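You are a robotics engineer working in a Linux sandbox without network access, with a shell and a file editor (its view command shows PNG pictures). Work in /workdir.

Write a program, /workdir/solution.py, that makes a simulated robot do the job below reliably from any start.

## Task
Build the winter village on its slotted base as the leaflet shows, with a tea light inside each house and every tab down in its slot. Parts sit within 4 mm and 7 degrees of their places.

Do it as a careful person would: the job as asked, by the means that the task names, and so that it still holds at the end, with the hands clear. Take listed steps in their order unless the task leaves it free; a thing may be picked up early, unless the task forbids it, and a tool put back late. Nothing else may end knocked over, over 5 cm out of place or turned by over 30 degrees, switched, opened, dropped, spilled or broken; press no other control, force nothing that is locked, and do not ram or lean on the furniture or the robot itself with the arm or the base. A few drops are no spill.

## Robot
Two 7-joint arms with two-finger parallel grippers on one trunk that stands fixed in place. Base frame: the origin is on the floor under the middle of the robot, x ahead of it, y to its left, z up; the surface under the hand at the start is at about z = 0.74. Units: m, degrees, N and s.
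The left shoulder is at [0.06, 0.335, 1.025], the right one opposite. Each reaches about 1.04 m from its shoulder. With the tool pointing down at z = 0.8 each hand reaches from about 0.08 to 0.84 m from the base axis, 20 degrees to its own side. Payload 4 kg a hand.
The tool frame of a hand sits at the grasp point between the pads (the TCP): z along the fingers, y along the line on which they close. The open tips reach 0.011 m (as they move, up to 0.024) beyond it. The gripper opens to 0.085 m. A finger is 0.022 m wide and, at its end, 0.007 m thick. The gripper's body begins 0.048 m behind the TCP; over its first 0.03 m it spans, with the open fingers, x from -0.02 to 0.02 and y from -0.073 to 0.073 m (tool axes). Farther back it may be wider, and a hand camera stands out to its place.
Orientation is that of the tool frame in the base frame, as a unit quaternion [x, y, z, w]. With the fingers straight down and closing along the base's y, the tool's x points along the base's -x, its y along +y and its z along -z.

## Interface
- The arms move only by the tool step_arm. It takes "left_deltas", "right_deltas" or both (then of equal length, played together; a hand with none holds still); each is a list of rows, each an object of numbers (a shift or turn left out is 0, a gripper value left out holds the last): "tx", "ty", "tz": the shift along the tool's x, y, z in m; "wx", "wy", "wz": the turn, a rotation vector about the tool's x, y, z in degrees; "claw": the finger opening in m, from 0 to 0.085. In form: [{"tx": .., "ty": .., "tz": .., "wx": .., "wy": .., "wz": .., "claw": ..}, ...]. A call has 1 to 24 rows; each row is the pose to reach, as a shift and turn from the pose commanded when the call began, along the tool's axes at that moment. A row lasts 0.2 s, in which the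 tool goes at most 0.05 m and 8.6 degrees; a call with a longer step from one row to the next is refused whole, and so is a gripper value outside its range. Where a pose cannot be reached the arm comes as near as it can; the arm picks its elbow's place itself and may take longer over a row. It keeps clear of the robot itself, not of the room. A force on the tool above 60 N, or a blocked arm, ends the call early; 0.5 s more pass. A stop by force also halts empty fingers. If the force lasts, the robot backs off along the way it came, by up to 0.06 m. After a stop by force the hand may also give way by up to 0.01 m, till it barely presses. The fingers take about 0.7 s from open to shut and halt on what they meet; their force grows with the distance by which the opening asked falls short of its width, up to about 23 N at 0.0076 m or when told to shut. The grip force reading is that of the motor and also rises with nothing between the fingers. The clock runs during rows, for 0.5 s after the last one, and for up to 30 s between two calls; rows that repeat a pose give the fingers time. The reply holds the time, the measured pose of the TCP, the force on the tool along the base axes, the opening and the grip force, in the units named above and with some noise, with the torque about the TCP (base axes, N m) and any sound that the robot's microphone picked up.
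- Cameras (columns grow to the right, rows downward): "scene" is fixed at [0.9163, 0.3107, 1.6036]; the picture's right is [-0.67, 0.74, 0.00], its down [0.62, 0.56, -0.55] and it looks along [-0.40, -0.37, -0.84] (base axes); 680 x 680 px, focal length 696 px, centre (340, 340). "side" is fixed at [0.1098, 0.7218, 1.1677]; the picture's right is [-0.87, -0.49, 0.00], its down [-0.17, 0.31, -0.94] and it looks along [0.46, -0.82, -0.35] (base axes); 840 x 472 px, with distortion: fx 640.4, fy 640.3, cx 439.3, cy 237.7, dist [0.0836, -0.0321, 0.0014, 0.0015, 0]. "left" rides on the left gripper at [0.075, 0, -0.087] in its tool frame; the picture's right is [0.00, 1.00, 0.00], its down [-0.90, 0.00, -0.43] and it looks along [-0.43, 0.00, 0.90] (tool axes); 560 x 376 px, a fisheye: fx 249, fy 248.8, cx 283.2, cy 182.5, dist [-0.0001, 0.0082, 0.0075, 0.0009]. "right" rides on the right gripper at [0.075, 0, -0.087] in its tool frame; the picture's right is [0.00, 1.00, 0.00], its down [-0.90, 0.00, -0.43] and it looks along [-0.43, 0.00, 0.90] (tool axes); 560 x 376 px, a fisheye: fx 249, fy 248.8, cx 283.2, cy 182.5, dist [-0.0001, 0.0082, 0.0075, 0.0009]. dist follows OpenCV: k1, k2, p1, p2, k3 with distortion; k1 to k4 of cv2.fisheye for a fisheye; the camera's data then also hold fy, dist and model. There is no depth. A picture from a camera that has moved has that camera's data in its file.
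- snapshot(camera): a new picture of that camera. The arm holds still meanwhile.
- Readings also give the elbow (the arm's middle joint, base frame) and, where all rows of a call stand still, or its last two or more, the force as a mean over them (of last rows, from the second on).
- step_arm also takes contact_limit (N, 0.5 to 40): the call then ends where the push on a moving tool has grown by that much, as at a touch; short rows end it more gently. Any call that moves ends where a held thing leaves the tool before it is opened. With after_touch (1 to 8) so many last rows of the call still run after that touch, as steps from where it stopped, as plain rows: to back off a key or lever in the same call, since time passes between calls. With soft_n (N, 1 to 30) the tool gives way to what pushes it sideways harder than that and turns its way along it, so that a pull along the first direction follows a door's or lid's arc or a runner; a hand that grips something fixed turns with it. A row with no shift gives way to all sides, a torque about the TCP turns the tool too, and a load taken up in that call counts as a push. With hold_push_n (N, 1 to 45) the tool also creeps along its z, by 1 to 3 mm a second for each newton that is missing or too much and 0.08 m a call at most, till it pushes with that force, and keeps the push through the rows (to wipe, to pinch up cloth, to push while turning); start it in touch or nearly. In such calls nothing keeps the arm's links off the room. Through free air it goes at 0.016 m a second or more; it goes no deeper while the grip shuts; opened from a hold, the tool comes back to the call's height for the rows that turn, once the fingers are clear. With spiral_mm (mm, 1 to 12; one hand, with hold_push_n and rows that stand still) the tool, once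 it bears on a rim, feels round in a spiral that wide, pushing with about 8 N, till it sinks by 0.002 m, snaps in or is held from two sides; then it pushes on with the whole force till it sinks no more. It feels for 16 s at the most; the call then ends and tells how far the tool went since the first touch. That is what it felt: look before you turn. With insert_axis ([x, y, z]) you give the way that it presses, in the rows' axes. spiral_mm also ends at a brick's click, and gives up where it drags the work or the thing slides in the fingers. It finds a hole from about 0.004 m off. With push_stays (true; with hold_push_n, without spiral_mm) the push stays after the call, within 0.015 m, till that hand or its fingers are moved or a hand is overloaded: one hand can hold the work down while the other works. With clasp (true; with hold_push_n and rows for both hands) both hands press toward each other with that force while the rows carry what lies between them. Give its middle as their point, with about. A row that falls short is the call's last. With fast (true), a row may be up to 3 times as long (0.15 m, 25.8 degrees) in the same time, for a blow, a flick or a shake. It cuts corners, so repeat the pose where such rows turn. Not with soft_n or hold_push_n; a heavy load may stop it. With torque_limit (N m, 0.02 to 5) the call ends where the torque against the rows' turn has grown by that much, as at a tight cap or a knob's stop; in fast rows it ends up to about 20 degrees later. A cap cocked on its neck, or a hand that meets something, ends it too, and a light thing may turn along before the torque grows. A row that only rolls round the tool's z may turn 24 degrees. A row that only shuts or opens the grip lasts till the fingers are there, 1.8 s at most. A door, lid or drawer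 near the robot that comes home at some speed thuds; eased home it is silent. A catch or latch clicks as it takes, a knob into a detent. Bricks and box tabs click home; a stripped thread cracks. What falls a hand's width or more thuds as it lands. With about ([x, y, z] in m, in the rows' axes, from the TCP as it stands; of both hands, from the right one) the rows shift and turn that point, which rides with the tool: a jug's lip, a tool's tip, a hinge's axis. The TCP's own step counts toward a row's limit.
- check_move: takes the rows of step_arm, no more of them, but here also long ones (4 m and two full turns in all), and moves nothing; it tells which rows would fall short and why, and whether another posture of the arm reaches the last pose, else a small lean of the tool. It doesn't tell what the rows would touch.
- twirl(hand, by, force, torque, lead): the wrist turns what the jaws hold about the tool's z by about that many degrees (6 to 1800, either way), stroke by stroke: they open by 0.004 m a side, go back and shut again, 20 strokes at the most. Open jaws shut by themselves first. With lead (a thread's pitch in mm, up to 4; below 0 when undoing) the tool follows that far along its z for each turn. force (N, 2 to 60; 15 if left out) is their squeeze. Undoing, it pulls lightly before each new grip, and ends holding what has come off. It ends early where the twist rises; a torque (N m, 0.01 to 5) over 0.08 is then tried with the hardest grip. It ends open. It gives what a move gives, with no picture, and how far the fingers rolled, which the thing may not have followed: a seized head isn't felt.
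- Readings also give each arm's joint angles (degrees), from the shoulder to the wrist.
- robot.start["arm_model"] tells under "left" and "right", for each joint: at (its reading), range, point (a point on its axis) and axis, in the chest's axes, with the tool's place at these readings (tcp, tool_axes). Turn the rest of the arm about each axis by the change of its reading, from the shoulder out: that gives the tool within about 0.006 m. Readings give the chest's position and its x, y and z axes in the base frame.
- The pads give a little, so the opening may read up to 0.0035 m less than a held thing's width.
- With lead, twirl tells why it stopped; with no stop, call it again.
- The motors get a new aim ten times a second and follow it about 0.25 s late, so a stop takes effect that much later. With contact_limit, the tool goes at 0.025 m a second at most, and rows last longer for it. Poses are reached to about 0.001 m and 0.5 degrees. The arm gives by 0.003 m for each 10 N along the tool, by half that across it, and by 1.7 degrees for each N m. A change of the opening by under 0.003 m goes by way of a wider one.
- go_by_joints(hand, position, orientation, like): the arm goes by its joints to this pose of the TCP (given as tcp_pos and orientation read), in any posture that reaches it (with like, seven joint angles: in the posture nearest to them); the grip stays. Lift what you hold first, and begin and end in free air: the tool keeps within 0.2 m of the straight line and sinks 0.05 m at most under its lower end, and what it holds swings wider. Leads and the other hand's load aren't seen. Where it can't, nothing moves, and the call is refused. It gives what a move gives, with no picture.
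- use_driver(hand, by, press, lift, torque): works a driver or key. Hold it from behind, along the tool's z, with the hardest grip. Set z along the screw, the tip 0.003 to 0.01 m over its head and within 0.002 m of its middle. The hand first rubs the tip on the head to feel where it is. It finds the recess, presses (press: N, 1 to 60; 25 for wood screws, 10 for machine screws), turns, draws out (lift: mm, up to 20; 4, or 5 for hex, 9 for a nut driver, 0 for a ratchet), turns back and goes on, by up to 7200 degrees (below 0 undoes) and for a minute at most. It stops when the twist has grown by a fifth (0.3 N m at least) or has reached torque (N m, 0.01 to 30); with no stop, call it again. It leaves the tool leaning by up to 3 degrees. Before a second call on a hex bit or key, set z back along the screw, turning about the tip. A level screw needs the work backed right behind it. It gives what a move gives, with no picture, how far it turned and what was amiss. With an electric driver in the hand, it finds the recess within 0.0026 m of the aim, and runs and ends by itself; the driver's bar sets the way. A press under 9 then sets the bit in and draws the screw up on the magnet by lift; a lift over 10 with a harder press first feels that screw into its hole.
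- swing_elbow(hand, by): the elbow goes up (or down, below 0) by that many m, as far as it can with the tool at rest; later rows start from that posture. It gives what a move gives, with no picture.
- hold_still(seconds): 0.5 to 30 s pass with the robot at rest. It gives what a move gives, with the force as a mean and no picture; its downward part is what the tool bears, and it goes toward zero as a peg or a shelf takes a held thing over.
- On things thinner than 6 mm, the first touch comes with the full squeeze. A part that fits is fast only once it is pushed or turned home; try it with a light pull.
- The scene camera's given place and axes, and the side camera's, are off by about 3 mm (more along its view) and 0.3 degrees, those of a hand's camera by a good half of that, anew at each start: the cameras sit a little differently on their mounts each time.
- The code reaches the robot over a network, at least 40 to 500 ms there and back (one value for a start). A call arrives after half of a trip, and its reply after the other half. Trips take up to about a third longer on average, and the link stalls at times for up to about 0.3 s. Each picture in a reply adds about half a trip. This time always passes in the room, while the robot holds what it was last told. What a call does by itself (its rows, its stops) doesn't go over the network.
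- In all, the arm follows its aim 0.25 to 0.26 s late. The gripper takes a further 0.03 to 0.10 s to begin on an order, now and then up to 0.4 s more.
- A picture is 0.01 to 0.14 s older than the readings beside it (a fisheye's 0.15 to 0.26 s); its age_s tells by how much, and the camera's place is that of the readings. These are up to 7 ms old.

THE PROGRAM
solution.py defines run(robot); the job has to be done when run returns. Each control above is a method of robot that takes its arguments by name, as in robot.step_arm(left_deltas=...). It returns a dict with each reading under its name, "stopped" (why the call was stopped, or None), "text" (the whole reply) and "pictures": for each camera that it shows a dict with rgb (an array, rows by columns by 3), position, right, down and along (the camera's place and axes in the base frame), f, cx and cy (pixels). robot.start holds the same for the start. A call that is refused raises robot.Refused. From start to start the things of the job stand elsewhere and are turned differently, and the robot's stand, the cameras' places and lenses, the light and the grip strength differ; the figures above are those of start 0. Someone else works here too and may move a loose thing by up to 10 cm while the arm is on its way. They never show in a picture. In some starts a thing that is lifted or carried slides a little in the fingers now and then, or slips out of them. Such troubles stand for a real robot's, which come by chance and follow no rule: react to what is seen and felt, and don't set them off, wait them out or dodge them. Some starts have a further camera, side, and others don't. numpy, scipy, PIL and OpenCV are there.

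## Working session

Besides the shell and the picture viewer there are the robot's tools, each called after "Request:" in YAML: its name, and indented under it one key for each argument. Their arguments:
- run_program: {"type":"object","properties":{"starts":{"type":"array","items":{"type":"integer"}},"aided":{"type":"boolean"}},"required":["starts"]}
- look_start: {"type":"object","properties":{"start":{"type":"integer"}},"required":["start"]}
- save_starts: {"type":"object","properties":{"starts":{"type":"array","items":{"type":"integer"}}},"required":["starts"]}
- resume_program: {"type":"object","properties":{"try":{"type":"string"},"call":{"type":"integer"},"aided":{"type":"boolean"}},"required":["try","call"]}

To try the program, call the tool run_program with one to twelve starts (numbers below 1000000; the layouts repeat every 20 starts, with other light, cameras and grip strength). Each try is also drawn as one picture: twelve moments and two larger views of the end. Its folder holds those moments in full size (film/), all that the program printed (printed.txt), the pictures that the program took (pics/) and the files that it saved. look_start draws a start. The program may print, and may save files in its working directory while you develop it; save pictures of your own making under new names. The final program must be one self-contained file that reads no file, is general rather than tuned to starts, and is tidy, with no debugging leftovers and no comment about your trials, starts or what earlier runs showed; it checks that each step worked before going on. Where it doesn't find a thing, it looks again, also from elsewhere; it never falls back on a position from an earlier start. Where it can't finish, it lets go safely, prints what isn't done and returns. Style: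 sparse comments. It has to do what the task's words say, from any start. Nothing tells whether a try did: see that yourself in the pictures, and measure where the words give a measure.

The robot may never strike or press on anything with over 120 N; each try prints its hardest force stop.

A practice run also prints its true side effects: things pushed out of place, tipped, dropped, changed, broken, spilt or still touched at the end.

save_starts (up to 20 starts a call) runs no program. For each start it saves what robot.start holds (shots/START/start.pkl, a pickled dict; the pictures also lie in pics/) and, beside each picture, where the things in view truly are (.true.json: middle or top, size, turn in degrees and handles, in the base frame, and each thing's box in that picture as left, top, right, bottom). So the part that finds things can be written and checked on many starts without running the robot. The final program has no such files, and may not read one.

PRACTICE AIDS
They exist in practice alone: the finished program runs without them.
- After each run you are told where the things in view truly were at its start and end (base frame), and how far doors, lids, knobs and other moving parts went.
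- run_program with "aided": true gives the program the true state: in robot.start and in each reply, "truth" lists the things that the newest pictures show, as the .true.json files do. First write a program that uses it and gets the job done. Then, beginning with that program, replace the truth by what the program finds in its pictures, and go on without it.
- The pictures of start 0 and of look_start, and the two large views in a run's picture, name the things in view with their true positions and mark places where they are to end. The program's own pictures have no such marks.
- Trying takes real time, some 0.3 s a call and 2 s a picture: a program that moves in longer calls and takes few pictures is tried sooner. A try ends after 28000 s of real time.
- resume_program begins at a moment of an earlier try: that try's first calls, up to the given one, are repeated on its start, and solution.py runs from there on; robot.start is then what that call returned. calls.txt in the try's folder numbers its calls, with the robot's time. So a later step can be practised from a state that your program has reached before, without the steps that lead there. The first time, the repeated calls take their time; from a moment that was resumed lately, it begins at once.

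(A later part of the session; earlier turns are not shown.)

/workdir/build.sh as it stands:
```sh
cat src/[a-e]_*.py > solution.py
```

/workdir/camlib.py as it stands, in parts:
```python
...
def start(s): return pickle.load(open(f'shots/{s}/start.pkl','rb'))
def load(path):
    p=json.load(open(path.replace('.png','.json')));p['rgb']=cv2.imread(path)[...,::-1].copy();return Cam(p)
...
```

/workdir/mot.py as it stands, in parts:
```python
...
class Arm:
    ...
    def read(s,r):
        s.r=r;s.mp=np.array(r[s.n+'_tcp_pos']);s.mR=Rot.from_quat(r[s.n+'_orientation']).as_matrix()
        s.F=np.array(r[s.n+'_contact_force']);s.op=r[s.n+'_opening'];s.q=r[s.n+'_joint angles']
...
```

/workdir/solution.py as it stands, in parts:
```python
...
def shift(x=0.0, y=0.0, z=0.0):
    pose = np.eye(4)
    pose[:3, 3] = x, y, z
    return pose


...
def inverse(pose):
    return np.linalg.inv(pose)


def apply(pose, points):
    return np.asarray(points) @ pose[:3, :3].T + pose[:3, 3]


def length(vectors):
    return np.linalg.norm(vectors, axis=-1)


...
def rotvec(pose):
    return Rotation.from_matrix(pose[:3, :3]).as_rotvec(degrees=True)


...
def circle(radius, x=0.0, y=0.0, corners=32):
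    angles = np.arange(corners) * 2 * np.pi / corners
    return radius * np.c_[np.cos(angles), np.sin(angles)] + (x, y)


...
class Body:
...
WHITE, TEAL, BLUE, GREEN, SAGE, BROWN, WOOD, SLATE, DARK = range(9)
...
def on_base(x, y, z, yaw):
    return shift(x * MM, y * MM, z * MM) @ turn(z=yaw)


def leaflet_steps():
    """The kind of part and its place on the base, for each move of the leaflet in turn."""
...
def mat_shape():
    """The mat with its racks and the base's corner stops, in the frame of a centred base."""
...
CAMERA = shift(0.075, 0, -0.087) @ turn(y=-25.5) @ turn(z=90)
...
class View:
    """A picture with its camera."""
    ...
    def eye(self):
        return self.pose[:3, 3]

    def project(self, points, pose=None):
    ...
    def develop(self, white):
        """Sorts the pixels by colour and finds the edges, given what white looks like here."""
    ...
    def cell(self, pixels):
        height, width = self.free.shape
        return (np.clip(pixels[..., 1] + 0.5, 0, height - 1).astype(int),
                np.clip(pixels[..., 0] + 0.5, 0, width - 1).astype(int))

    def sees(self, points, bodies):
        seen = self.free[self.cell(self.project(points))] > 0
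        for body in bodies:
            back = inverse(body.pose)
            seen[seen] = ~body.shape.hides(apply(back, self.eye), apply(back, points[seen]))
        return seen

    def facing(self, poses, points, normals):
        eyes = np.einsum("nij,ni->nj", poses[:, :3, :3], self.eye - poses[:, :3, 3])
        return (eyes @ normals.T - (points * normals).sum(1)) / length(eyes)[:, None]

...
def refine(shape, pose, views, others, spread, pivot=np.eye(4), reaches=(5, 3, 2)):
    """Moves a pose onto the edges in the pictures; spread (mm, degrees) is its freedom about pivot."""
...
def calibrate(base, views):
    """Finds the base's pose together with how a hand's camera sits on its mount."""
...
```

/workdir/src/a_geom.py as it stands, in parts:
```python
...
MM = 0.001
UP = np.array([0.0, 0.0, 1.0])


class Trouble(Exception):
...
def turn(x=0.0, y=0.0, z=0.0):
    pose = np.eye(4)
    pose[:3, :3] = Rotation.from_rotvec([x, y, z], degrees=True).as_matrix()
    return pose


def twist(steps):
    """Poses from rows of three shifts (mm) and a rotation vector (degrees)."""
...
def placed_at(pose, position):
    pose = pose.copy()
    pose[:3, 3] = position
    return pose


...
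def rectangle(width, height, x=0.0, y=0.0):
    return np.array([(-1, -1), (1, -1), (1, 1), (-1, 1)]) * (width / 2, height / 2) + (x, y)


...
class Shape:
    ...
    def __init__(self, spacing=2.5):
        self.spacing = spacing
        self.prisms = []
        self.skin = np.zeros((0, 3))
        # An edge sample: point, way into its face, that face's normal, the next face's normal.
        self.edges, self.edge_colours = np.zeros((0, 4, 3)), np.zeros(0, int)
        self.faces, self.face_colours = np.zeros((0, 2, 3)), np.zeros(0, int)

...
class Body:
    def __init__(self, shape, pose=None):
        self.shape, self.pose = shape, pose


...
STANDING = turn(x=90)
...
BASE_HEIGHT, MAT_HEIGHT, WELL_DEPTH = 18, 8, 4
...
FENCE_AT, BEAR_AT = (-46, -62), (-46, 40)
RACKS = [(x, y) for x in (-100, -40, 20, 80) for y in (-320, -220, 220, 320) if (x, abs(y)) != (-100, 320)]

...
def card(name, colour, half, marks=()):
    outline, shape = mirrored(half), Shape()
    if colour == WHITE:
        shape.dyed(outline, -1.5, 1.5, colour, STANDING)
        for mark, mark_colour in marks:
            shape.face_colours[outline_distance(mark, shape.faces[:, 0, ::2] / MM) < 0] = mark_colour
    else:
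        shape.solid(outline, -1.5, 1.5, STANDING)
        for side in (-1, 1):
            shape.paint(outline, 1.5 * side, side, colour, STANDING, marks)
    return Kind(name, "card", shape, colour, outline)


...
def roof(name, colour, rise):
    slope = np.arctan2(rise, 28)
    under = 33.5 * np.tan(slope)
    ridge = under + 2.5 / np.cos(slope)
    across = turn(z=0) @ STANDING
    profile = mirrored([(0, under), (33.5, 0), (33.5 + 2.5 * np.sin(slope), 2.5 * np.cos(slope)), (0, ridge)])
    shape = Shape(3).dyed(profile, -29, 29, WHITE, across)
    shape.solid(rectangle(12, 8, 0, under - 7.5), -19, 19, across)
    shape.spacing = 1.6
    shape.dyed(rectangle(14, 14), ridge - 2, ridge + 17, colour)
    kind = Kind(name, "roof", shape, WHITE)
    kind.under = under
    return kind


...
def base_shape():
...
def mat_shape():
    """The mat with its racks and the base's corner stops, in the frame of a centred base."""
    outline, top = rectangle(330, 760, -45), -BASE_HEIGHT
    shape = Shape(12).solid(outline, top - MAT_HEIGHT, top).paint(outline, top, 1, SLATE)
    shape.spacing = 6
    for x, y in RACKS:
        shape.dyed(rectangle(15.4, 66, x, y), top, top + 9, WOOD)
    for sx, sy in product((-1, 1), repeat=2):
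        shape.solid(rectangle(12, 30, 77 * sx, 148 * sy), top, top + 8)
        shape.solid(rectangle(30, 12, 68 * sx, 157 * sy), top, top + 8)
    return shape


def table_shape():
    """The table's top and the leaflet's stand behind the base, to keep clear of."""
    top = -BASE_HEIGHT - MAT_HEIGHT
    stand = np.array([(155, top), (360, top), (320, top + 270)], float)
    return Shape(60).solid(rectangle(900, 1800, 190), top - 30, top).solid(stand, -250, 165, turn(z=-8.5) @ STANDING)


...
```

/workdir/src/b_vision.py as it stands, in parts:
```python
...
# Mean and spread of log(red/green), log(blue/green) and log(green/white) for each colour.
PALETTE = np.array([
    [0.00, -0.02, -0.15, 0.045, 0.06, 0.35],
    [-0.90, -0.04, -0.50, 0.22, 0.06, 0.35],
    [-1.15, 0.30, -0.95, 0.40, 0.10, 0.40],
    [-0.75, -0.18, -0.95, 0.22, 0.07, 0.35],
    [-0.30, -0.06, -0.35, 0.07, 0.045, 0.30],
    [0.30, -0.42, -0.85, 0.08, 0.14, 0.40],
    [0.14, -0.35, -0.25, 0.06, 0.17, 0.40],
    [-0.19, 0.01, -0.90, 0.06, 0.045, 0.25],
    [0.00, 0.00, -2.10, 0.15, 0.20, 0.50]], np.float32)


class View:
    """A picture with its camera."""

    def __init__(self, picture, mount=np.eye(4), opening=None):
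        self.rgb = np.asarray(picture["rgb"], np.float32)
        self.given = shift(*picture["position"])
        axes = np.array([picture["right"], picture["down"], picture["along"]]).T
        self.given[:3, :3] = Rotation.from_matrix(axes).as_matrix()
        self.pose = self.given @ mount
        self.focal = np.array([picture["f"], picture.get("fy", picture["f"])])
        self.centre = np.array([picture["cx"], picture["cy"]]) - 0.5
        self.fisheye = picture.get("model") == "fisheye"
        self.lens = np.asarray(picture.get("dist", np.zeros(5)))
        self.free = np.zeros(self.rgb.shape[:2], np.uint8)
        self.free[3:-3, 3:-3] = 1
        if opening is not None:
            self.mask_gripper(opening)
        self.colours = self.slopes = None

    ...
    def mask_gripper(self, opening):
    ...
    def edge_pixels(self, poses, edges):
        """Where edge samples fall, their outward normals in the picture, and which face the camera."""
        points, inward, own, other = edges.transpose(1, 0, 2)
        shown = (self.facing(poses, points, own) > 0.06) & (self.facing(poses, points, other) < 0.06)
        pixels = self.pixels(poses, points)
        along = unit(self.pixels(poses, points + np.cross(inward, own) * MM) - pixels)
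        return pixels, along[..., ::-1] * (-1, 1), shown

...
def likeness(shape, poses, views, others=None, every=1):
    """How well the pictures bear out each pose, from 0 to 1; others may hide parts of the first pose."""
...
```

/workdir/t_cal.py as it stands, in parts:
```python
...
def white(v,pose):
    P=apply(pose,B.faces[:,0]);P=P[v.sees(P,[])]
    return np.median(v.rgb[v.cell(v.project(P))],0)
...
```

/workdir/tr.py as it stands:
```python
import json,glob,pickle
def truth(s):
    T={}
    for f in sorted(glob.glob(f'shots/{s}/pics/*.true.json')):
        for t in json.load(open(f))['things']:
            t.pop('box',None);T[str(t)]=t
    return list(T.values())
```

View /workdir/start0/pics/000_scene.png

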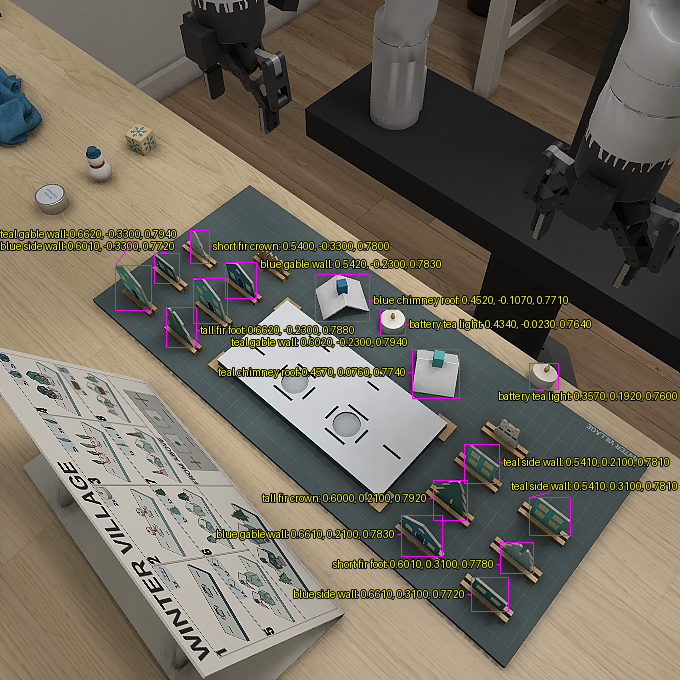

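```bash
cd /workdir && python3 -c "
from tr import *
for t in truth(0): print(t)
"; ls v | head -80; ls runs; ls shots/0 shots/0/pics
```

```text
{'name': 'blue gable wall', 'centre': [0.661, 0.21, 0.783], 'size': [0.056, 0.003, 0.071], 'yaw': -90.0, 'tilt': 2, 'foot_top_z': [0.748, 0.819]}
{'name': 'blue side wall', 'centre': [0.601, -0.33, 0.772], 'size': [0.043, 0.003, 0.048], 'yaw': -90.0, 'tilt': 2, 'foot_top_z': [0.748, 0.796]}
{'name': 'blue gable wall', 'centre': [0.542, -0.23, 0.783], 'size': [0.056, 0.003, 0.071], 'yaw': -90.0, 'tilt': 2, 'foot_top_z': [0.748, 0.819]}
{'name': 'blue side wall', 'centre': [0.661, 0.31, 0.772], 'size': [0.043, 0.003, 0.048], 'yaw': -90.0, 'tilt': 2, 'foot_top_z': [0.748, 0.796]}
{'name': 'blue chimney roof', 'centre': [0.452, -0.107, 0.771], 'size': [0.07, 0.058, 0.047], 'yaw': 146.0, 'tilt': 0, 'foot_top_z': [0.748, 0.794]}
{'name': 'battery tea light', 'centre': [0.357, 0.192, 0.76], 'size': [0.036, 0.036, 0.032], 'yaw': 62.0, 'tilt': 15, 'foot_top_z': [0.738, 0.782]}
{'name': 'teal gable wall', 'centre': [0.602, -0.23, 0.794], 'size': [0.056, 0.003, 0.093], 'yaw': -90.0, 'tilt': 2, 'foot_top_z': [0.748, 0.841]}
{'name': 'teal side wall', 'centre': [0.541, 0.21, 0.781], 'size': [0.043, 0.003, 0.066], 'yaw': -90.0, 'tilt': 2, 'foot_top_z': [0.748, 0.814]}
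{'name': 'teal gable wall', 'centre': [0.662, -0.33, 0.794], 'size': [0.056, 0.003, 0.093], 'yaw': -90.0, 'tilt': 2, 'foot_top_z': [0.748, 0.841]}
{'name': 'teal side wall', 'centre': [0.541, 0.31, 0.781], 'size': [0.043, 0.003, 0.066], 'yaw': -90.0, 'tilt': 2, 'foot_top_z': [0.748, 0.814]}
{'name': 'teal chimney roof', 'centre': [0.457, 0.076, 0.774], 'size': [0.07, 0.058, 0.052], 'yaw': 33.0, 'tilt': 0, 'foot_top_z': [0.748, 0.799]}
{'name': 'battery tea light', 'centre': [0.434, -0.023, 0.764], 'size': [0.036, 0.036, 0.032], 'yaw': 153.0, 'tilt': 0, 'foot_top_z': [0.748, 0.78]}
{'name': 'tall fir foot', 'centre': [0.662, -0.23, 0.788], 'size': [0.054, 0.003, 0.08], 'yaw': -90.0, 'tilt': 2, 'foot_top_z': [0.748, 0.828]}
{'name': 'tall fir crown', 'centre': [0.6, 0.21, 0.792], 'size': [0.054, 0.003, 0.088], 'yaw': -90.0, 'tilt': 0, 'foot_top_z': [0.748, 0.836]}
{'name': 'short fir foot', 'centre': [0.601, 0.31, 0.778], 'size': [0.044, 0.003, 0.061], 'yaw': -90.0, 'tilt': 2, 'foot_top_z': [0.748, 0.809]}
{'name': 'short fir crown', 'centre': [0.54, -0.33, 0.78], 'size': [0.044, 0.003, 0.064], 'yaw': -90.0, 'tilt': 0, 'foot_top_z': [0.748, 0.812]}
a.png
b.png
m0.png
m1.png
002_start0
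003_start4
004_start6
005_start6
006_start6
007_start13
007_start2
007_start5
007_start8
shots/0:
pics
start.pkl

shots/0/pics:
000_left.json
000_left.png
000_left.true.json
000_right.json
000_right.png
000_right.true.json
000_scene.json
000_scene.png
000_scene.true.json
000_side.json
000_side.png
000_side.true.json
```

```bash
cd /workdir && python3 - <<'E'
import re
s=open('src/a_geom.py').read()
s=s.replace("RACKS = [(x, y) for x in (-100, -40, 20, 80) for y in (-320, -220, 220, 320) if (x, abs(y)) != (-100, 320)]","RACKS = [(x, y) for x in (-105, -45, 15, 75) for y in (-320, -220, 220, 320) if (x, abs(y)) != (-105, 320)]")
s=s.replace("rectangle(330, 760, -45)","rectangle(330, 760, -50)")
s=s.replace("stand = np.array([(155, top), (360, top), (320, top + 270)], float)","stand = np.array([(150, top), (355, top), (315, top + 270)], float)")
s=s.replace("    across = turn(z=0) @ STANDING\n","").replace(", across)",", STANDING)")
open('src/a_geom.py','w').write(s)
E
sh build.sh
python3 - <<'E'
import pickle,numpy as np,cv2
D=pickle.load(open('/workdir/runs/007_start5/data.pkl','rb'))
for i,d in enumerate(D): print(i,d['tag'],d['hand'],d.get('name'),np.round(d['r'][d['hand']+'_tcp_pos'],3), d['r'][d['hand']+'_opening'])
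ims=[D[i]['pic']['rgb'] for i in (0,1,2,11,12,13)]
im=np.vstack([np.hstack(ims[:3]),np.hstack(ims[3:])])
cv2.imwrite('/workdir/v/a.png',im[...,::-1])
print(D[0]['r'].keys()); print({k:v for k,v in D[0]['pic'].items() if k!='rgb'})
E
```

```text
0 survey left None [0.51  0.418 0.957] 0.0851
1 survey left None [0.347 0.388 0.96 ] 0.0851
2 survey left None [0.35  0.189 0.962] 0.0851
3 cal left None [0.48  0.12  0.902] 0.0851
4 cal left None [0.479 0.12  0.83 ] 0.0851
5 cal left None [0.481 0.119 0.85 ] 0.0851
6 cal left None [0.461 0.09  0.85 ] 0.0851
7 cal left None [0.48  0.041 0.88 ] 0.0851
8 cal left None [0.448 0.172 0.89 ] 0.0851
9 cal left None [0.502 0.2   0.864] 0.0851
10 cal left None [0.405 0.123 0.894] 0.0851
11 survey right None [ 0.508 -0.238  0.958] 0.0856
12 survey right None [ 0.349 -0.209  0.956] 0.0856
13 survey right None [ 0.35  -0.006  0.958] 0.0856
14 cal right None [0.478 0.06  0.902] 0.0856
15 cal right None [0.477 0.059 0.829] 0.0856
16 cal right None [0.48  0.058 0.854] 0.0856
17 cal right None [0.46  0.09  0.849] 0.0856
18 cal right None [0.48  0.141 0.879] 0.0856
19 cal right None [0.449 0.009 0.887] 0.0856
20 cal right None [ 0.502 -0.018  0.862] 0.0856
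21 cal right None [0.408 0.055 0.892] 0.0856
22 above left bear [0.382 0.31  0.851] 0.0195
23 held right bear [ 0.454 -0.056  0.953] 0.0856
24 own left bear [0.502 0.042 0.921] 0.0033
25 above left teal side wall [0.437 0.308 0.861] 0.0201
26 held right teal side wall [ 0.451 -0.01   0.966] 0.0856
27 own left teal side wall [0.498 0.09  0.933] 0.0026
28 above left tall fir crown [0.503 0.311 0.88 ] 0.0202
29 held right tall fir crown [0.45  0.042 0.988] 0.0856
30 own left tall fir crown [0.5   0.138 0.955] 0.0026
31 above left blue gable wall [0.557 0.312 0.868] 0.0198
32 held right blue gable wall [ 0.451 -0.059  0.974] 0.0855
33 own left blue gable wall [0.502 0.036 0.938] 0.0027
34 above left short fir foot [0.499 0.409 0.856] 0.0202
35 held right short fir foot [ 0.451 -0.008  0.964] 0.0855
36 own left short fir foot [0.499 0.089 0.933] 0.0027
37 above left blue side wall [0.559 0.411 0.846] 0.0198
38 held right blue side wall [0.451 0.041 0.951] 0.0855
39 own left blue side wall [0.501 0.14  0.913] 0.0026
40 above right fence [ 0.379 -0.132  0.834] 0.0202
41 held left fence [0.447 0.137 0.94 ] 0.0852
42 own right fence [0.495 0.039 0.907] 0.0027
43 above right teal gable wall [ 0.501 -0.127  0.89 ] 0.0199
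44 held left teal gable wall [0.453 0.186 0.994] 0.0852
45 own right teal gable wall [0.502 0.091 0.957] 0.0027
46 above right tall fir foot [ 0.559 -0.128  0.877] 0.0198
47 held left tall fir foot [0.454 0.236 0.978] 0.0852
48 own right tall fir foot [0.501 0.139 0.943] 0.0061
49 above right short fir crown [ 0.438 -0.228  0.86 ] 0.0201
50 held left short fir crown [0.454 0.14  0.965] 0.0852
51 own right short fir crown [0.499 0.043 0.931] 0.003
dict_keys(['stopped', 'text', 'clock', 'left_tcp_pos', 'left_orientation', 'left_contact_force', 'left_wrist_torque', 'left_opening', 'left_gripper_force', 'left_joint angles', 'left_elbow', 'right_tcp_pos', 'right_orientation', 'right_contact_force', 'right_wrist_torque', 'right_opening', 'right_gripper_force', 'right_joint angles', 'right_elbow', "left joints allow a turn about the tool's z of", 'chest position', 'chest axes', 'truth', 'pictures'])
{'position': array([0.434 , 0.4189, 1.0428]), 'right': array([6.0e-04, 1.0e+00, 2.8e-03]), 'down': array([ 0.902 , -0.0018,  0.4317]), 'along': array([ 0.4317,  0.0023, -0.902 ]), 'f': 249.0, 'cx': 283.2, 'cy': 182.5, 'fy': 248.8, 'dist': array([-0.0001,  0.0082,  0.0075,  0.0009]), 'model': 'fisheye', 'age_s': 0.234}
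```

View /workdir/v/a.png

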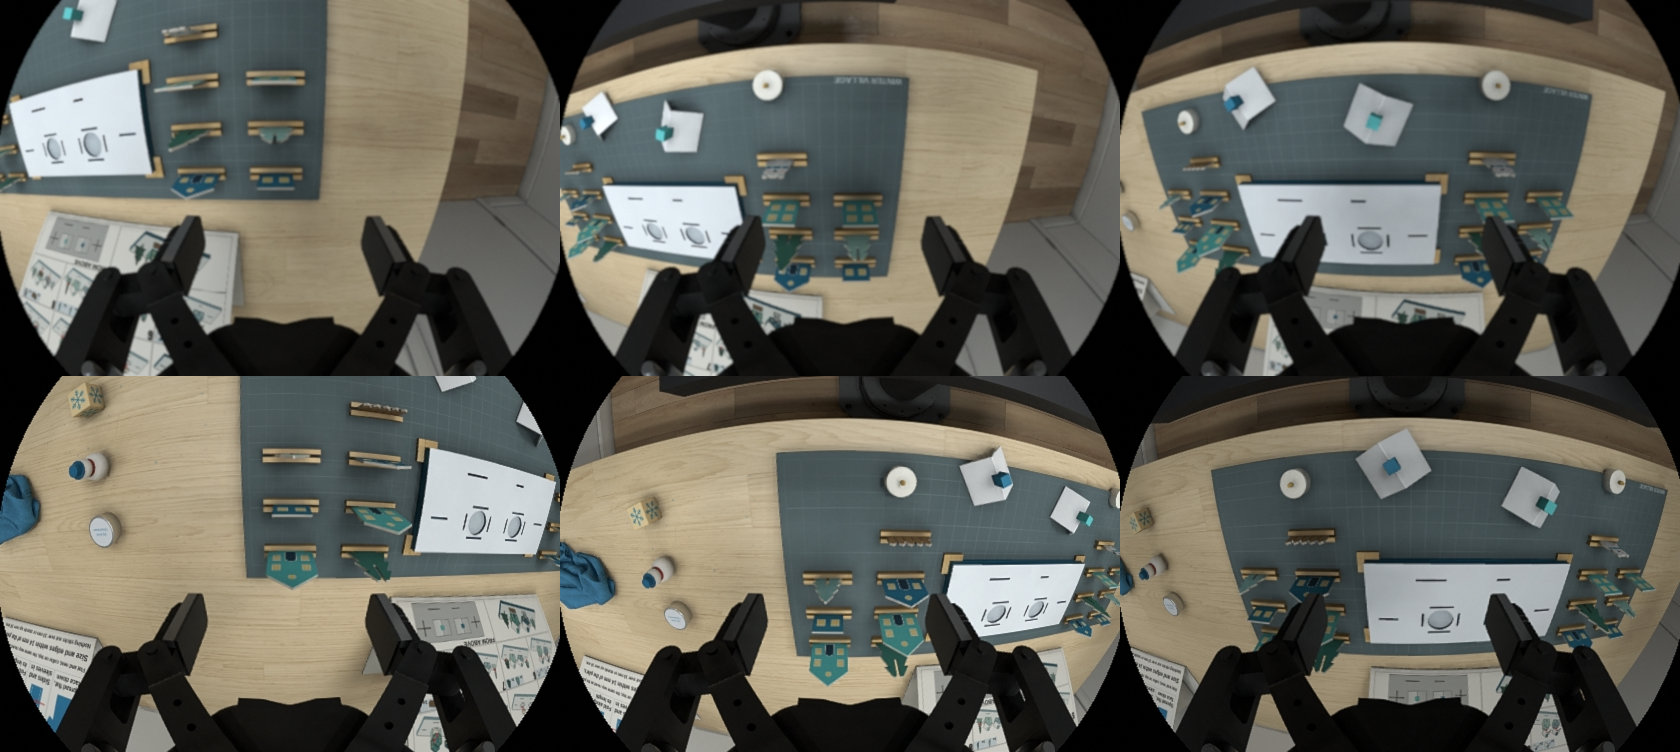

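```bash
cd /workdir && cat > t_pal.py <<'E'
from solution import *
import pickle,time,sys,collections
from t_cal import white,B
np.set_printoptions(precision=2,suppress=True,linewidth=200)
M=mat_shape()
KINDS={k.name:k for k,_ in leaflet_steps()}
ASSIGN={(-105,220):'bear',(-45,220):'teal side wall',(15,220):'tall fir crown',(75,220):'blue gable wall',(-45,320):'teal side wall',(15,320):'short fir foot',(75,320):'blue side wall',
(-105,-220):'fence',(-45,-220):'blue gable wall',(15,-220):'teal gable wall',(75,-220):'tall fir foot',(-45,-320):'short fir crown',(15,-320):'blue side wall',(75,-320):'teal gable wall'}
def tool(d,h=None):
    h=h or d['hand'];T=shift(*d['r'][h+'_tcp_pos']);T[:3,:3]=Rotation.from_quat(d['r'][h+'_orientation']).as_matrix();return T
def view(d,mount=np.eye(4),mode='read'):
    v=View(d['pic'],opening=d['r'][d['hand']+'_opening'])
    if mode=='read': v.given[:3,3]+=tool(d)[:3,3]-(v.given@inverse(CAMERA))[:3,3]
    else: v.given=tool(d)@CAMERA
    v.pose=v.given@mount
    return v
if __name__=='__main__':
  CAL={};F=collections.defaultdict(list)
  for s in (2,5,8,13):
    D=pickle.load(open(f'runs/007_start{s}/data.pkl','rb'))
    for h in ('left','right'):
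      for mode in ('full','read'):
        ds=[d for d in D if d['hand']==h and d['tag']=='cal']
        K=shift(*(ds[0]['K']+[0.005,0,0.766]))
        vs=[view(d,mode=mode) for d in ds]
        for v in vs: v.develop(white(v,K))
        pose,m=calibrate(Body(B,K),vs)
        per=[(inverse(pose)@refine(B,pose,[v],[],[5,5,5,.01,.01,1]))[:3,3]*1e3 for v in vs]
        print(s,h,mode,(pose-K)[:3,3]*1e3,m[:3,3]*1e3,rotvec(m),'scatter',np.std(per,0))
      CAL[s,h]=(pose,m)
      cards=[Body(KINDS[n].shape,pose@on_base(x,y,-18,90)) for (x,y),n in ASSIGN.items()]
      vs=[view(d,m) for d in D if d['hand']==h and d['tag']=='survey']+vs[:1]
      for v in vs: v.white=white(v,pose);v.develop(v.white)
      G=collections.defaultdict(list)
      for c in cards+[Body(M,pose),Body(B,pose)]:
        if c in cards: c.pose=refine(c.shape,c.pose,vs,[o for o in cards if o is not c],[2,.5,.3,1.5,.3,.5],reaches=(3,2))
        for v in vs:
            f=c.shape.faces;P=apply(c.pose,f[:,0]);k=(v.facing(c.pose[None],f[:,0],f[:,1])[0]>0.35)&v.sees(P,cards+[Body(B,pose),Body(M,pose)])&(length(P-v.eye)<0.42)
            px=cv2.GaussianBlur(v.rgb,(0,0),.7)[v.cell(v.project(P[k]))]/v.white;l=np.log(px+.01)
            for col,r in zip(c.shape.face_colours[k],np.c_[l[:,0]-l[:,1],l[:,2]-l[:,1],l[:,1]]): G[col,c in cards].append(r)
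      for k,g in G.items(): F[k].append(np.array(g))
  pickle.dump(CAL,open('cal.pkl','wb'))
  for k in sorted(F):
    a=np.vstack(F[k]);print('WHITE TEAL BLUE GREEN SAGE BROWN WOOD SLATE'.split()[k[0]],k[1],len(a),np.median(a,0),(np.percentile(a,84,0)-np.percentile(a,16,0))/2,' | '.join(str(x) for x in np.array([np.median(g,0) for g in F[k]]).T))
E
python3 t_pal.py
```

```text
2 left full [0.01 0.02 0.27] [ 1.11  0.35 -0.54] [-0.14 -0.1  -0.02] scatter [0.14 0.21 0.2 ]
2 left read [ 0.07 -0.18  0.16] [ 0.96  0.52 -0.45] [-0.07 -0.09  0.14] scatter [0.15 0.2  0.23]
2 right full [-0.15 -0.06 -0.09] [ 0.51 -0.56 -2.83] [ 0.23 -0.    0.3 ] scatter [0.07 0.18 0.09]
2 right read [-0.09 -0.09 -0.22] [ 0.27 -0.39 -2.68] [0.3  0.08 0.12] scatter [0.06 0.11 0.06]
5 left full [-0.01  0.17 -0.15] [-0.12  0.36 -5.45] [-0.02  0.04  0.1 ] scatter [0.19 0.17 0.21]
5 left read [ 0.15 -0.01  0.01] [-0.46  0.39 -5.57] [-0.02  0.11  0.09] scatter [0.22 0.19 0.29]
5 right full [-0.09  0.3  -0.13] [-1.95  0.5  -3.63] [ 0.34 -0.01 -0.31] scatter [0.24 0.09 0.22]
5 right read [ 0.06  0.16 -0.19] [-2.17  0.43 -3.56] [ 0.33  0.04 -0.21] scatter [0.2  0.12 0.22]
8 left full [ 0.1   0.21 -0.19] [1.7  0.02 0.98] [ 0.08 -0.16  0.07] scatter [0.08 0.18 0.2 ]
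8 left read [ 0.1   0.01 -0.11] [1.49 0.01 0.94] [ 0.06 -0.12  0.21] scatter [0.13 0.22 0.26]
8 right full [-0.03  0.21 -0.01] [-1.25  1.37  3.44] [ 0.14  0.11 -0.07] scatter [0.16 0.19 0.18]
8 right read [-0.01  0.12 -0.32] [-1.33  1.55  3.69] [ 0.23  0.14 -0.13] scatter [0.17 0.16 0.15]
13 left full [ 0.06  0.18 -0.39] [-0.41 -0.16 -1.06] [-0.01  0.12 -0.11] scatter [0.29 0.33 0.3 ]
13 left read [ 0.17  0.33 -0.51] [-0.25  0.07 -0.95] [ 0.06  0.09 -0.17] scatter [0.28 0.29 0.37]
13 right full [-0.05  0.05 -0.13] [-2.41 -0.9   0.91] [ 0.11  0.12 -0.07] scatter [0.08 0.2  0.33]
13 right read [ 0.05  0.22 -0.48] [-2.33 -1.04  1.22] [ 0.12  0.07 -0.09] scatter [0.13 0.19 0.36]
WHITE False 5798 [0.   0.   0.01] [0.   0.   0.04] [ 0. -0.  0. -0.  0. -0. -0. -0.] | [ 0. -0.  0. -0. -0.  0. -0.  0.] | [ 0.    0.01 -0.01  0.01  0.    0.01  0.    0.01]
WHITE True 174 [ 0.02 -0.04 -0.65] [0.03 0.03 0.12] [0.03 0.02 0.03] | [-0.05 -0.04 -0.04] | [-0.6  -0.7  -0.62]
TEAL True 3280 [-0.53 -0.06 -0.67] [0.18 0.04 0.18] [-0.43 -0.59 -0.39 -0.61 -0.51 -0.64 -0.49 -0.55] | [-0.08 -0.04 -0.07 -0.04 -0.06 -0.04 -0.07 -0.04] | [-0.77 -0.66 -0.86 -0.64 -0.85 -0.63 -0.79 -0.63]
BLUE True 3113 [-0.59  0.13 -1.08] [0.28 0.09 0.18] [-0.56 -0.55 -0.46 -0.63 -0.68 -0.7  -0.64 -0.51] | [0.13 0.1  0.1  0.12 0.15 0.13 0.14 0.12] | [-1.06 -1.05 -1.12 -1.11 -1.06 -1.09 -1.1  -1.06]
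GREEN True 2170 [-0.56 -0.14 -1.1 ] [0.15 0.03 0.14] [-0.56 -0.62 -0.51 -0.6  -0.54 -0.61 -0.53 -0.54] | [-0.14 -0.14 -0.15 -0.14 -0.16 -0.13 -0.14 -0.14] | [-1.13 -1.11 -1.15 -1.09 -1.11 -1.08 -1.13 -1.09]
SAGE True 747 [-0.22 -0.07 -0.79] [0.07 0.03 0.17] [-0.26 -0.21 -0.21 -0.23 -0.22 -0.23 -0.26 -0.22] | [-0.07 -0.07 -0.09 -0.05 -0.09 -0.04 -0.06 -0.05] | [-0.8  -0.77 -0.94 -0.8  -0.78 -0.69 -0.9  -0.75]
WOOD False 1395 [ 0.12 -0.29 -1.18] [0.12 0.12 0.25] [0.12 0.11 0.13 0.11 0.15 0.14 0.11 0.12] | [-0.29 -0.28 -0.28 -0.28 -0.33 -0.29 -0.29 -0.26] | [-1.19 -1.18 -1.16 -1.18 -1.24 -1.14 -1.2  -1.13]
WOOD True 1575 [-0.02 -0.22 -0.59] [0.07 0.06 0.17] [-0.01 -0.03 -0.02 -0.01 -0.02 -0.02 -0.02 -0.02] | [-0.23 -0.2  -0.2  -0.22 -0.23 -0.23 -0.23 -0.2 ] | [-0.6  -0.56 -0.73 -0.52 -0.62 -0.52 -0.62 -0.54]
SLATE False 5347 [-0.12  0.   -0.86] [0.02 0.01 0.15] [-0.12 -0.13 -0.12 -0.12 -0.12 -0.13 -0.11 -0.12] | [ 0.    0.    0.01  0.    0.01  0.01 -0.    0.  ] | [-0.87 -0.87 -0.9  -0.86 -0.84 -0.86 -0.86 -0.85]
```

```bash
cd /workdir && python3 - <<'E'
s=open('src/b_vision.py').read()
a=s.index("PALETTE = np.array([");b=s.index("class View")
s=s[:a]+'''PALETTE = np.array([
    [0.01, -0.02, -0.25, 0.04, 0.05, 0.33],
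    [-0.60, -0.05, -0.60, 0.20, 0.045, 0.30],
    [-0.75, 0.17, -0.95, 0.30, 0.09, 0.32],
    [-0.56, -0.14, -1.05, 0.15, 0.04, 0.27],
    [-0.24, -0.07, -0.62, 0.06, 0.035, 0.30],
    [0.27, -0.30, -1.10, 0.09, 0.12, 0.35],
    [0.06, -0.26, -0.55, 0.09, 0.10, 0.42],
    [-0.12, 0.00, -0.92, 0.04, 0.03, 0.22],
    [0.00, 0.00, -2.10, 0.15, 0.20, 0.50]], np.float32)


'''+s[b:]
open('src/b_vision.py','w').write(s)
E
sh build.sh
cat > dbg.py <<'E'
from solution import *
SHOW=np.array([(255,255,255),(0,200,200),(0,60,255),(0,110,0),(150,220,130),(130,60,20),(240,200,90),(80,80,90),(0,0,0)],float)
def overlay(v,bodies,k=3,box=None,cls=False,others=()):
    im=(v.colours@SHOW if cls else v.rgb).clip(0,255).astype(np.uint8)
    im=cv2.resize(im,None,fx=k,fy=k,interpolation=cv2.INTER_CUBIC)
    for b in bodies:
        px,n,sh=(a[0] for a in v.edge_pixels(b.pose[None],b.shape.edges))
        sh[sh]=v.sees(apply(b.pose,b.shape.edges[sh,0]),list(bodies)+list(others))
        for p in (px[sh]+.5)*k-.5: cv2.circle(im,tuple(np.round(p).astype(int)),1,(255,0,0),-1)
    if box is not None:
        c,r=box;c=(v.project(np.array(c))+.5)*k;im=cv2.getRectSubPix(im,(2*r*k,2*r*k),tuple(map(float,c)))
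    return im
def sheet(ims,n,name='v/a.png'):
    h=max(i.shape[0] for i in ims);w=max(i.shape[1] for i in ims)
    ims=[np.pad(i,((0,h-i.shape[0]),(0,w-i.shape[1]),(0,0))) for i in ims]
    ims+=[ims[0]*0]*(-len(ims)%n)
    cv2.imwrite(name,np.vstack([np.hstack(ims[i:i+n]) for i in range(0,len(ims),n)])[...,::-1])
E
cat > t1.py <<'E'
from t_pal import *
from dbg import *
CAL=pickle.load(open('cal.pkl','rb'))
ims=[]
for s in (5,13):
  D=pickle.load(open(f'runs/007_start{s}/data.pkl','rb'))
  for d in D:
    if d['tag']=='held' and d['name'] in('bear','fence','short fir crown','blue gable wall','teal side wall','tall fir crown'):
        pose,m=CAL[s,d['hand']];v=view(d,m);v.develop(white(v,pose))
        T=tool(d,'left' if d['hand']=='right' else 'right')
        for c in (0,1): ims.append(overlay(v,[],2,(apply(T,[0,0,.03]),65),cls=c))
sheet(ims,6)
E
python3 t1.py
```

```text
(no output)
```

View /workdir/v/a.png

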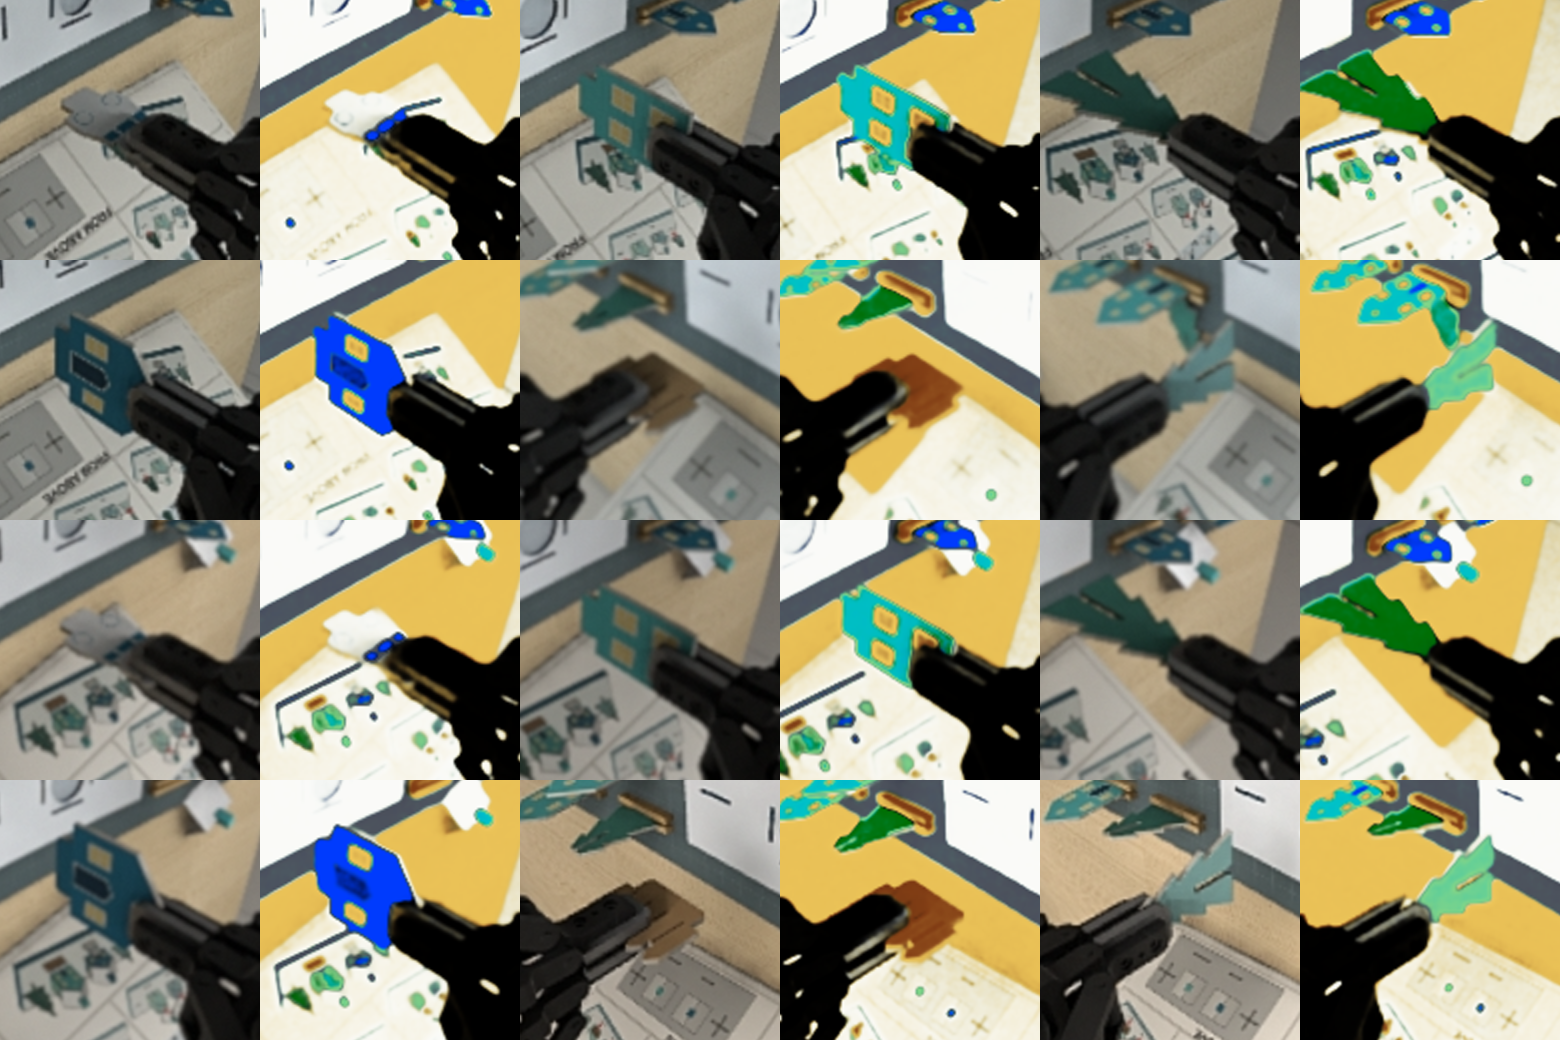

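```bash
cd /workdir && python3 - <<'E'
s=open('src/b_vision.py').read()
a=s.index("    def __init__(self, picture, mount");b=s.index("        self.focal = ")
s=s[:a]+'''    def __init__(self, picture, hand=None):
        self.rgb = np.asarray(picture["rgb"], np.float32)
        if hand:
            self.given = hand.pose @ CAMERA
            self.pose = self.given @ hand.mount
        else:
            self.pose = self.given = shift(*picture["position"])
            axes = np.array([picture["right"], picture["down"], picture["along"]]).T
            self.pose[:3, :3] = Rotation.from_matrix(axes).as_matrix()
'''+s[b:]
s=s.replace('''        if opening is not None:
            self.mask_gripper(opening)
        self.colours = self.slopes = None''','''        if hand:
            self.mask_gripper(hand.opening)
        self.colours = self.tones = self.slopes = None''')
s+='''

def climb(kind, poses, views, freedom, rounds):
    """Keeps the likeliest poses and jiggles each towards a better likeness, round by round."""
    random = np.random.default_rng(0)
    every = 1 + len(kind.shape.edges) // 150
    scores = np.concatenate([likeness(kind.shape, batch, views, every=every)
                             for batch in np.array_split(poses, 1 + len(poses) // 1500)])
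    for keep, size in rounds:
        poses = poses[np.argsort(-scores)[:keep]]
        steps = twist(random.normal(size=(24, 6)) * freedom * size * np.linspace(0, 1, 24)[:, None] ** 0.3)
        trials = poses[:, None] @ shift(*kind.middle) @ steps @ shift(*-kind.middle)
        scores = likeness(kind.shape, trials.reshape(-1, 4, 4), views, every=every).reshape(len(poses), -1)
        poses, scores = trials[np.arange(len(poses)), scores.argmax(1)], scores.max(1)
    return poses[np.argsort(-scores)]


def best_fit(kind, seeds, views, others, keep=16):
    """The pose near any of the seeds that fits the pictures best, and its likeness."""
    rounds = [(keep, 1), (keep, 0.8), (keep // 2, 0.6), (keep // 2, 0.45), (keep // 4, 0.3), (keep // 4, 0.2)]
    poses = climb(kind, np.array(seeds), views, [5, 5, 5, 9, 9, 9], rounds)[:3]
    poses = [refine(kind.shape, pose, views, others, [3, 3, 3, 5, 5, 5], shift(*kind.middle), (3, 2, 2))
             for pose in poses]
    scores = [likeness(kind.shape, pose[None], views, others)[0] for pose in poses]
    return poses[np.argmax(scores)], max(scores)


def ground_grid(xs, ys, z):
    return np.stack(np.broadcast_arrays(xs[:, None], ys, z), -1)


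def find_base(shape, view):
    """The white base on its dark mat in a single picture, and its likeness."""
    steps, pitch = np.arange(-120, 121), 0.005
    pattern = np.pad(np.ones((29, 61), np.float32), 6)
    found = []
    for yaw in range(-90, 90, 4):
        frame = shift(0.5, 0, TABLE_TOP + (MAT_HEIGHT + BASE_HEIGHT) * MM) @ turn(z=yaw)
        grid = apply(frame, ground_grid(steps * pitch, steps * pitch, 0))
        cells = view.cell(view.project(grid))
        scores = cv2.matchTemplate(view.rgb[cells][..., 2].copy(), pattern, cv2.TM_CCOEFF_NORMED)
        scores *= cv2.blur(view.free[cells].astype(np.float32), pattern.shape[::-1])[20:-20, 36:-36]
        row, column = np.unravel_index(scores.argmax(), scores.shape)
        found.append((scores.max(), placed_at(frame, grid[row + 20, column + 36])))
    pose = max(found, key=lambda f: f[0])[1]
    view.develop(np.percentile(view.rgb[view.cell(view.project(apply(pose, shape.faces[:, 0])))], 65, 0) + 1)
    poses = [refine(shape, pose @ turn(z=yaw), [view], [], [9, 9, 1, 0.01, 0.01, 3], reaches=(8, 4, 2))
             for yaw in (0, 180)]
    scores = likeness(shape, np.array(poses), [view])
    return poses[scores.argmax()], scores.max()
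'''
open('src/b_vision.py','w').write(s)
s=open('src/a_geom.py').read()
s=s.replace("UP = np.array([0.0, 0.0, 1.0])\n","UP = np.array([0.0, 0.0, 1.0])\nTABLE_TOP = 0.74\n")
open('src/a_geom.py','w').write(s)
E
sh build.sh
cat > t_base.py <<'E'
from solution import *
import pickle,time,types
from tr import truth
np.set_printoptions(precision=1,suppress=True,linewidth=200)
B=base_shape()
def fake(r,h,mount=np.eye(4)):
    T=shift(*r[h+'_tcp_pos']);T[:3,:3]=Rotation.from_quat(r[h+'_orientation']).as_matrix()
    return types.SimpleNamespace(pose=T,mount=mount,opening=r[h+'_opening'])
if __name__=='__main__':
  for s in range(20):
    r=pickle.load(open(f'shots/{s}/start.pkl','rb'));T=truth(s)
    K=np.array([t for t in T if t['name']=='tall fir crown'][0]['centre'][:2])-[.015,.22]
    o=[];t=time.time()
    for n,p in r['pictures'].items():
        v=View(p,fake(r,n) if n in('left','right') else None)
        pose,sc=find_base(B,v);o.append(f"{n} {sc:.2f} {length(pose[:2,3]-K)*1e3:.0f} {rotvec(pose)[2]:.0f}")
    print(s,' | '.join(o),round(time.time()-t,1))
E
python3 t_base.py
```

```text
0 scene 0.90 1 -0 | right 0.80 1 -0 | left 0.80 1 0 | side 0.78 2 0 1.2
1 scene 0.88 2 0 | right 0.85 2 0 | left 0.85 1 0 | side 0.74 2 -0 1.2
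2 scene 0.88 7 0 | right 0.85 3 0 | left 0.88 0 0 | side 0.69 10 0 1.2
3 scene 0.88 6 -0 | right 0.86 1 0 | left 0.86 2 0 | side 0.84 4 -0 1.2
4 scene 0.89 2 -0 | right 0.84 1 0 | left 0.89 3 0 | side 0.75 2 -0 1.3
5 scene 0.89 9 0 | right 0.87 4 -0 | left 0.82 1 -0 | side 0.67 22 -0 1.2
6 scene 0.89 5 -0 | right 0.86 1 -0 | left 0.86 0 -0 | side 0.79 3 -0 1.2
7 scene 0.88 6 0 | right 0.83 2 0 | left 0.88 0 0 | side 0.88 3 -0 1.2
8 scene 0.87 4 0 | right 0.83 3 0 | left 0.87 0 0 | side 0.80 4 -0 1.2
9 scene 0.89 4 -0 | right 0.85 3 -0 | left 0.90 1 0 | side 0.79 2 0 1.2
10 scene 0.89 3 0 | right 0.87 3 0 | left 0.88 1 -0 | side 0.67 7 -0 1.2
11 scene 0.85 9 0 | right 0.86 3 -0 | left 0.89 0 0 | side 0.64 5 0 1.2
12 scene 0.89 1 0 | right 0.86 2 0 | left 0.89 3 0 | side 0.83 2 -0 1.2
13 scene 0.90 7 -0 | right 0.81 2 -0 | left 0.89 1 0 | side 0.75 1 0 1.2
14 scene 0.85 8 0 | right 0.87 3 -0 | left 0.85 1 0 | side 0.72 2 0 1.2
15 scene 0.85 5 0 | right 0.82 1 0 | left 0.91 2 0 | side 0.63 3 -0 1.2
16 scene 0.88 4 0 | right 0.82 3 -0 | left 0.86 1 -0 | side 0.65 7 -0 1.2
17 scene 0.89 6 0 | right 0.80 2 -0 | left 0.84 0 0 | side 0.81 2 -0 1.3
18 scene 0.88 4 0 | right 0.83 3 0 | left 0.84 0 -0 | side 0.63 1 0 1.1
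19 scene 0.85 2 0 | right 0.87 1 -0 | left 0.89 3 -0 | side 0.80 4 0 1.2
```

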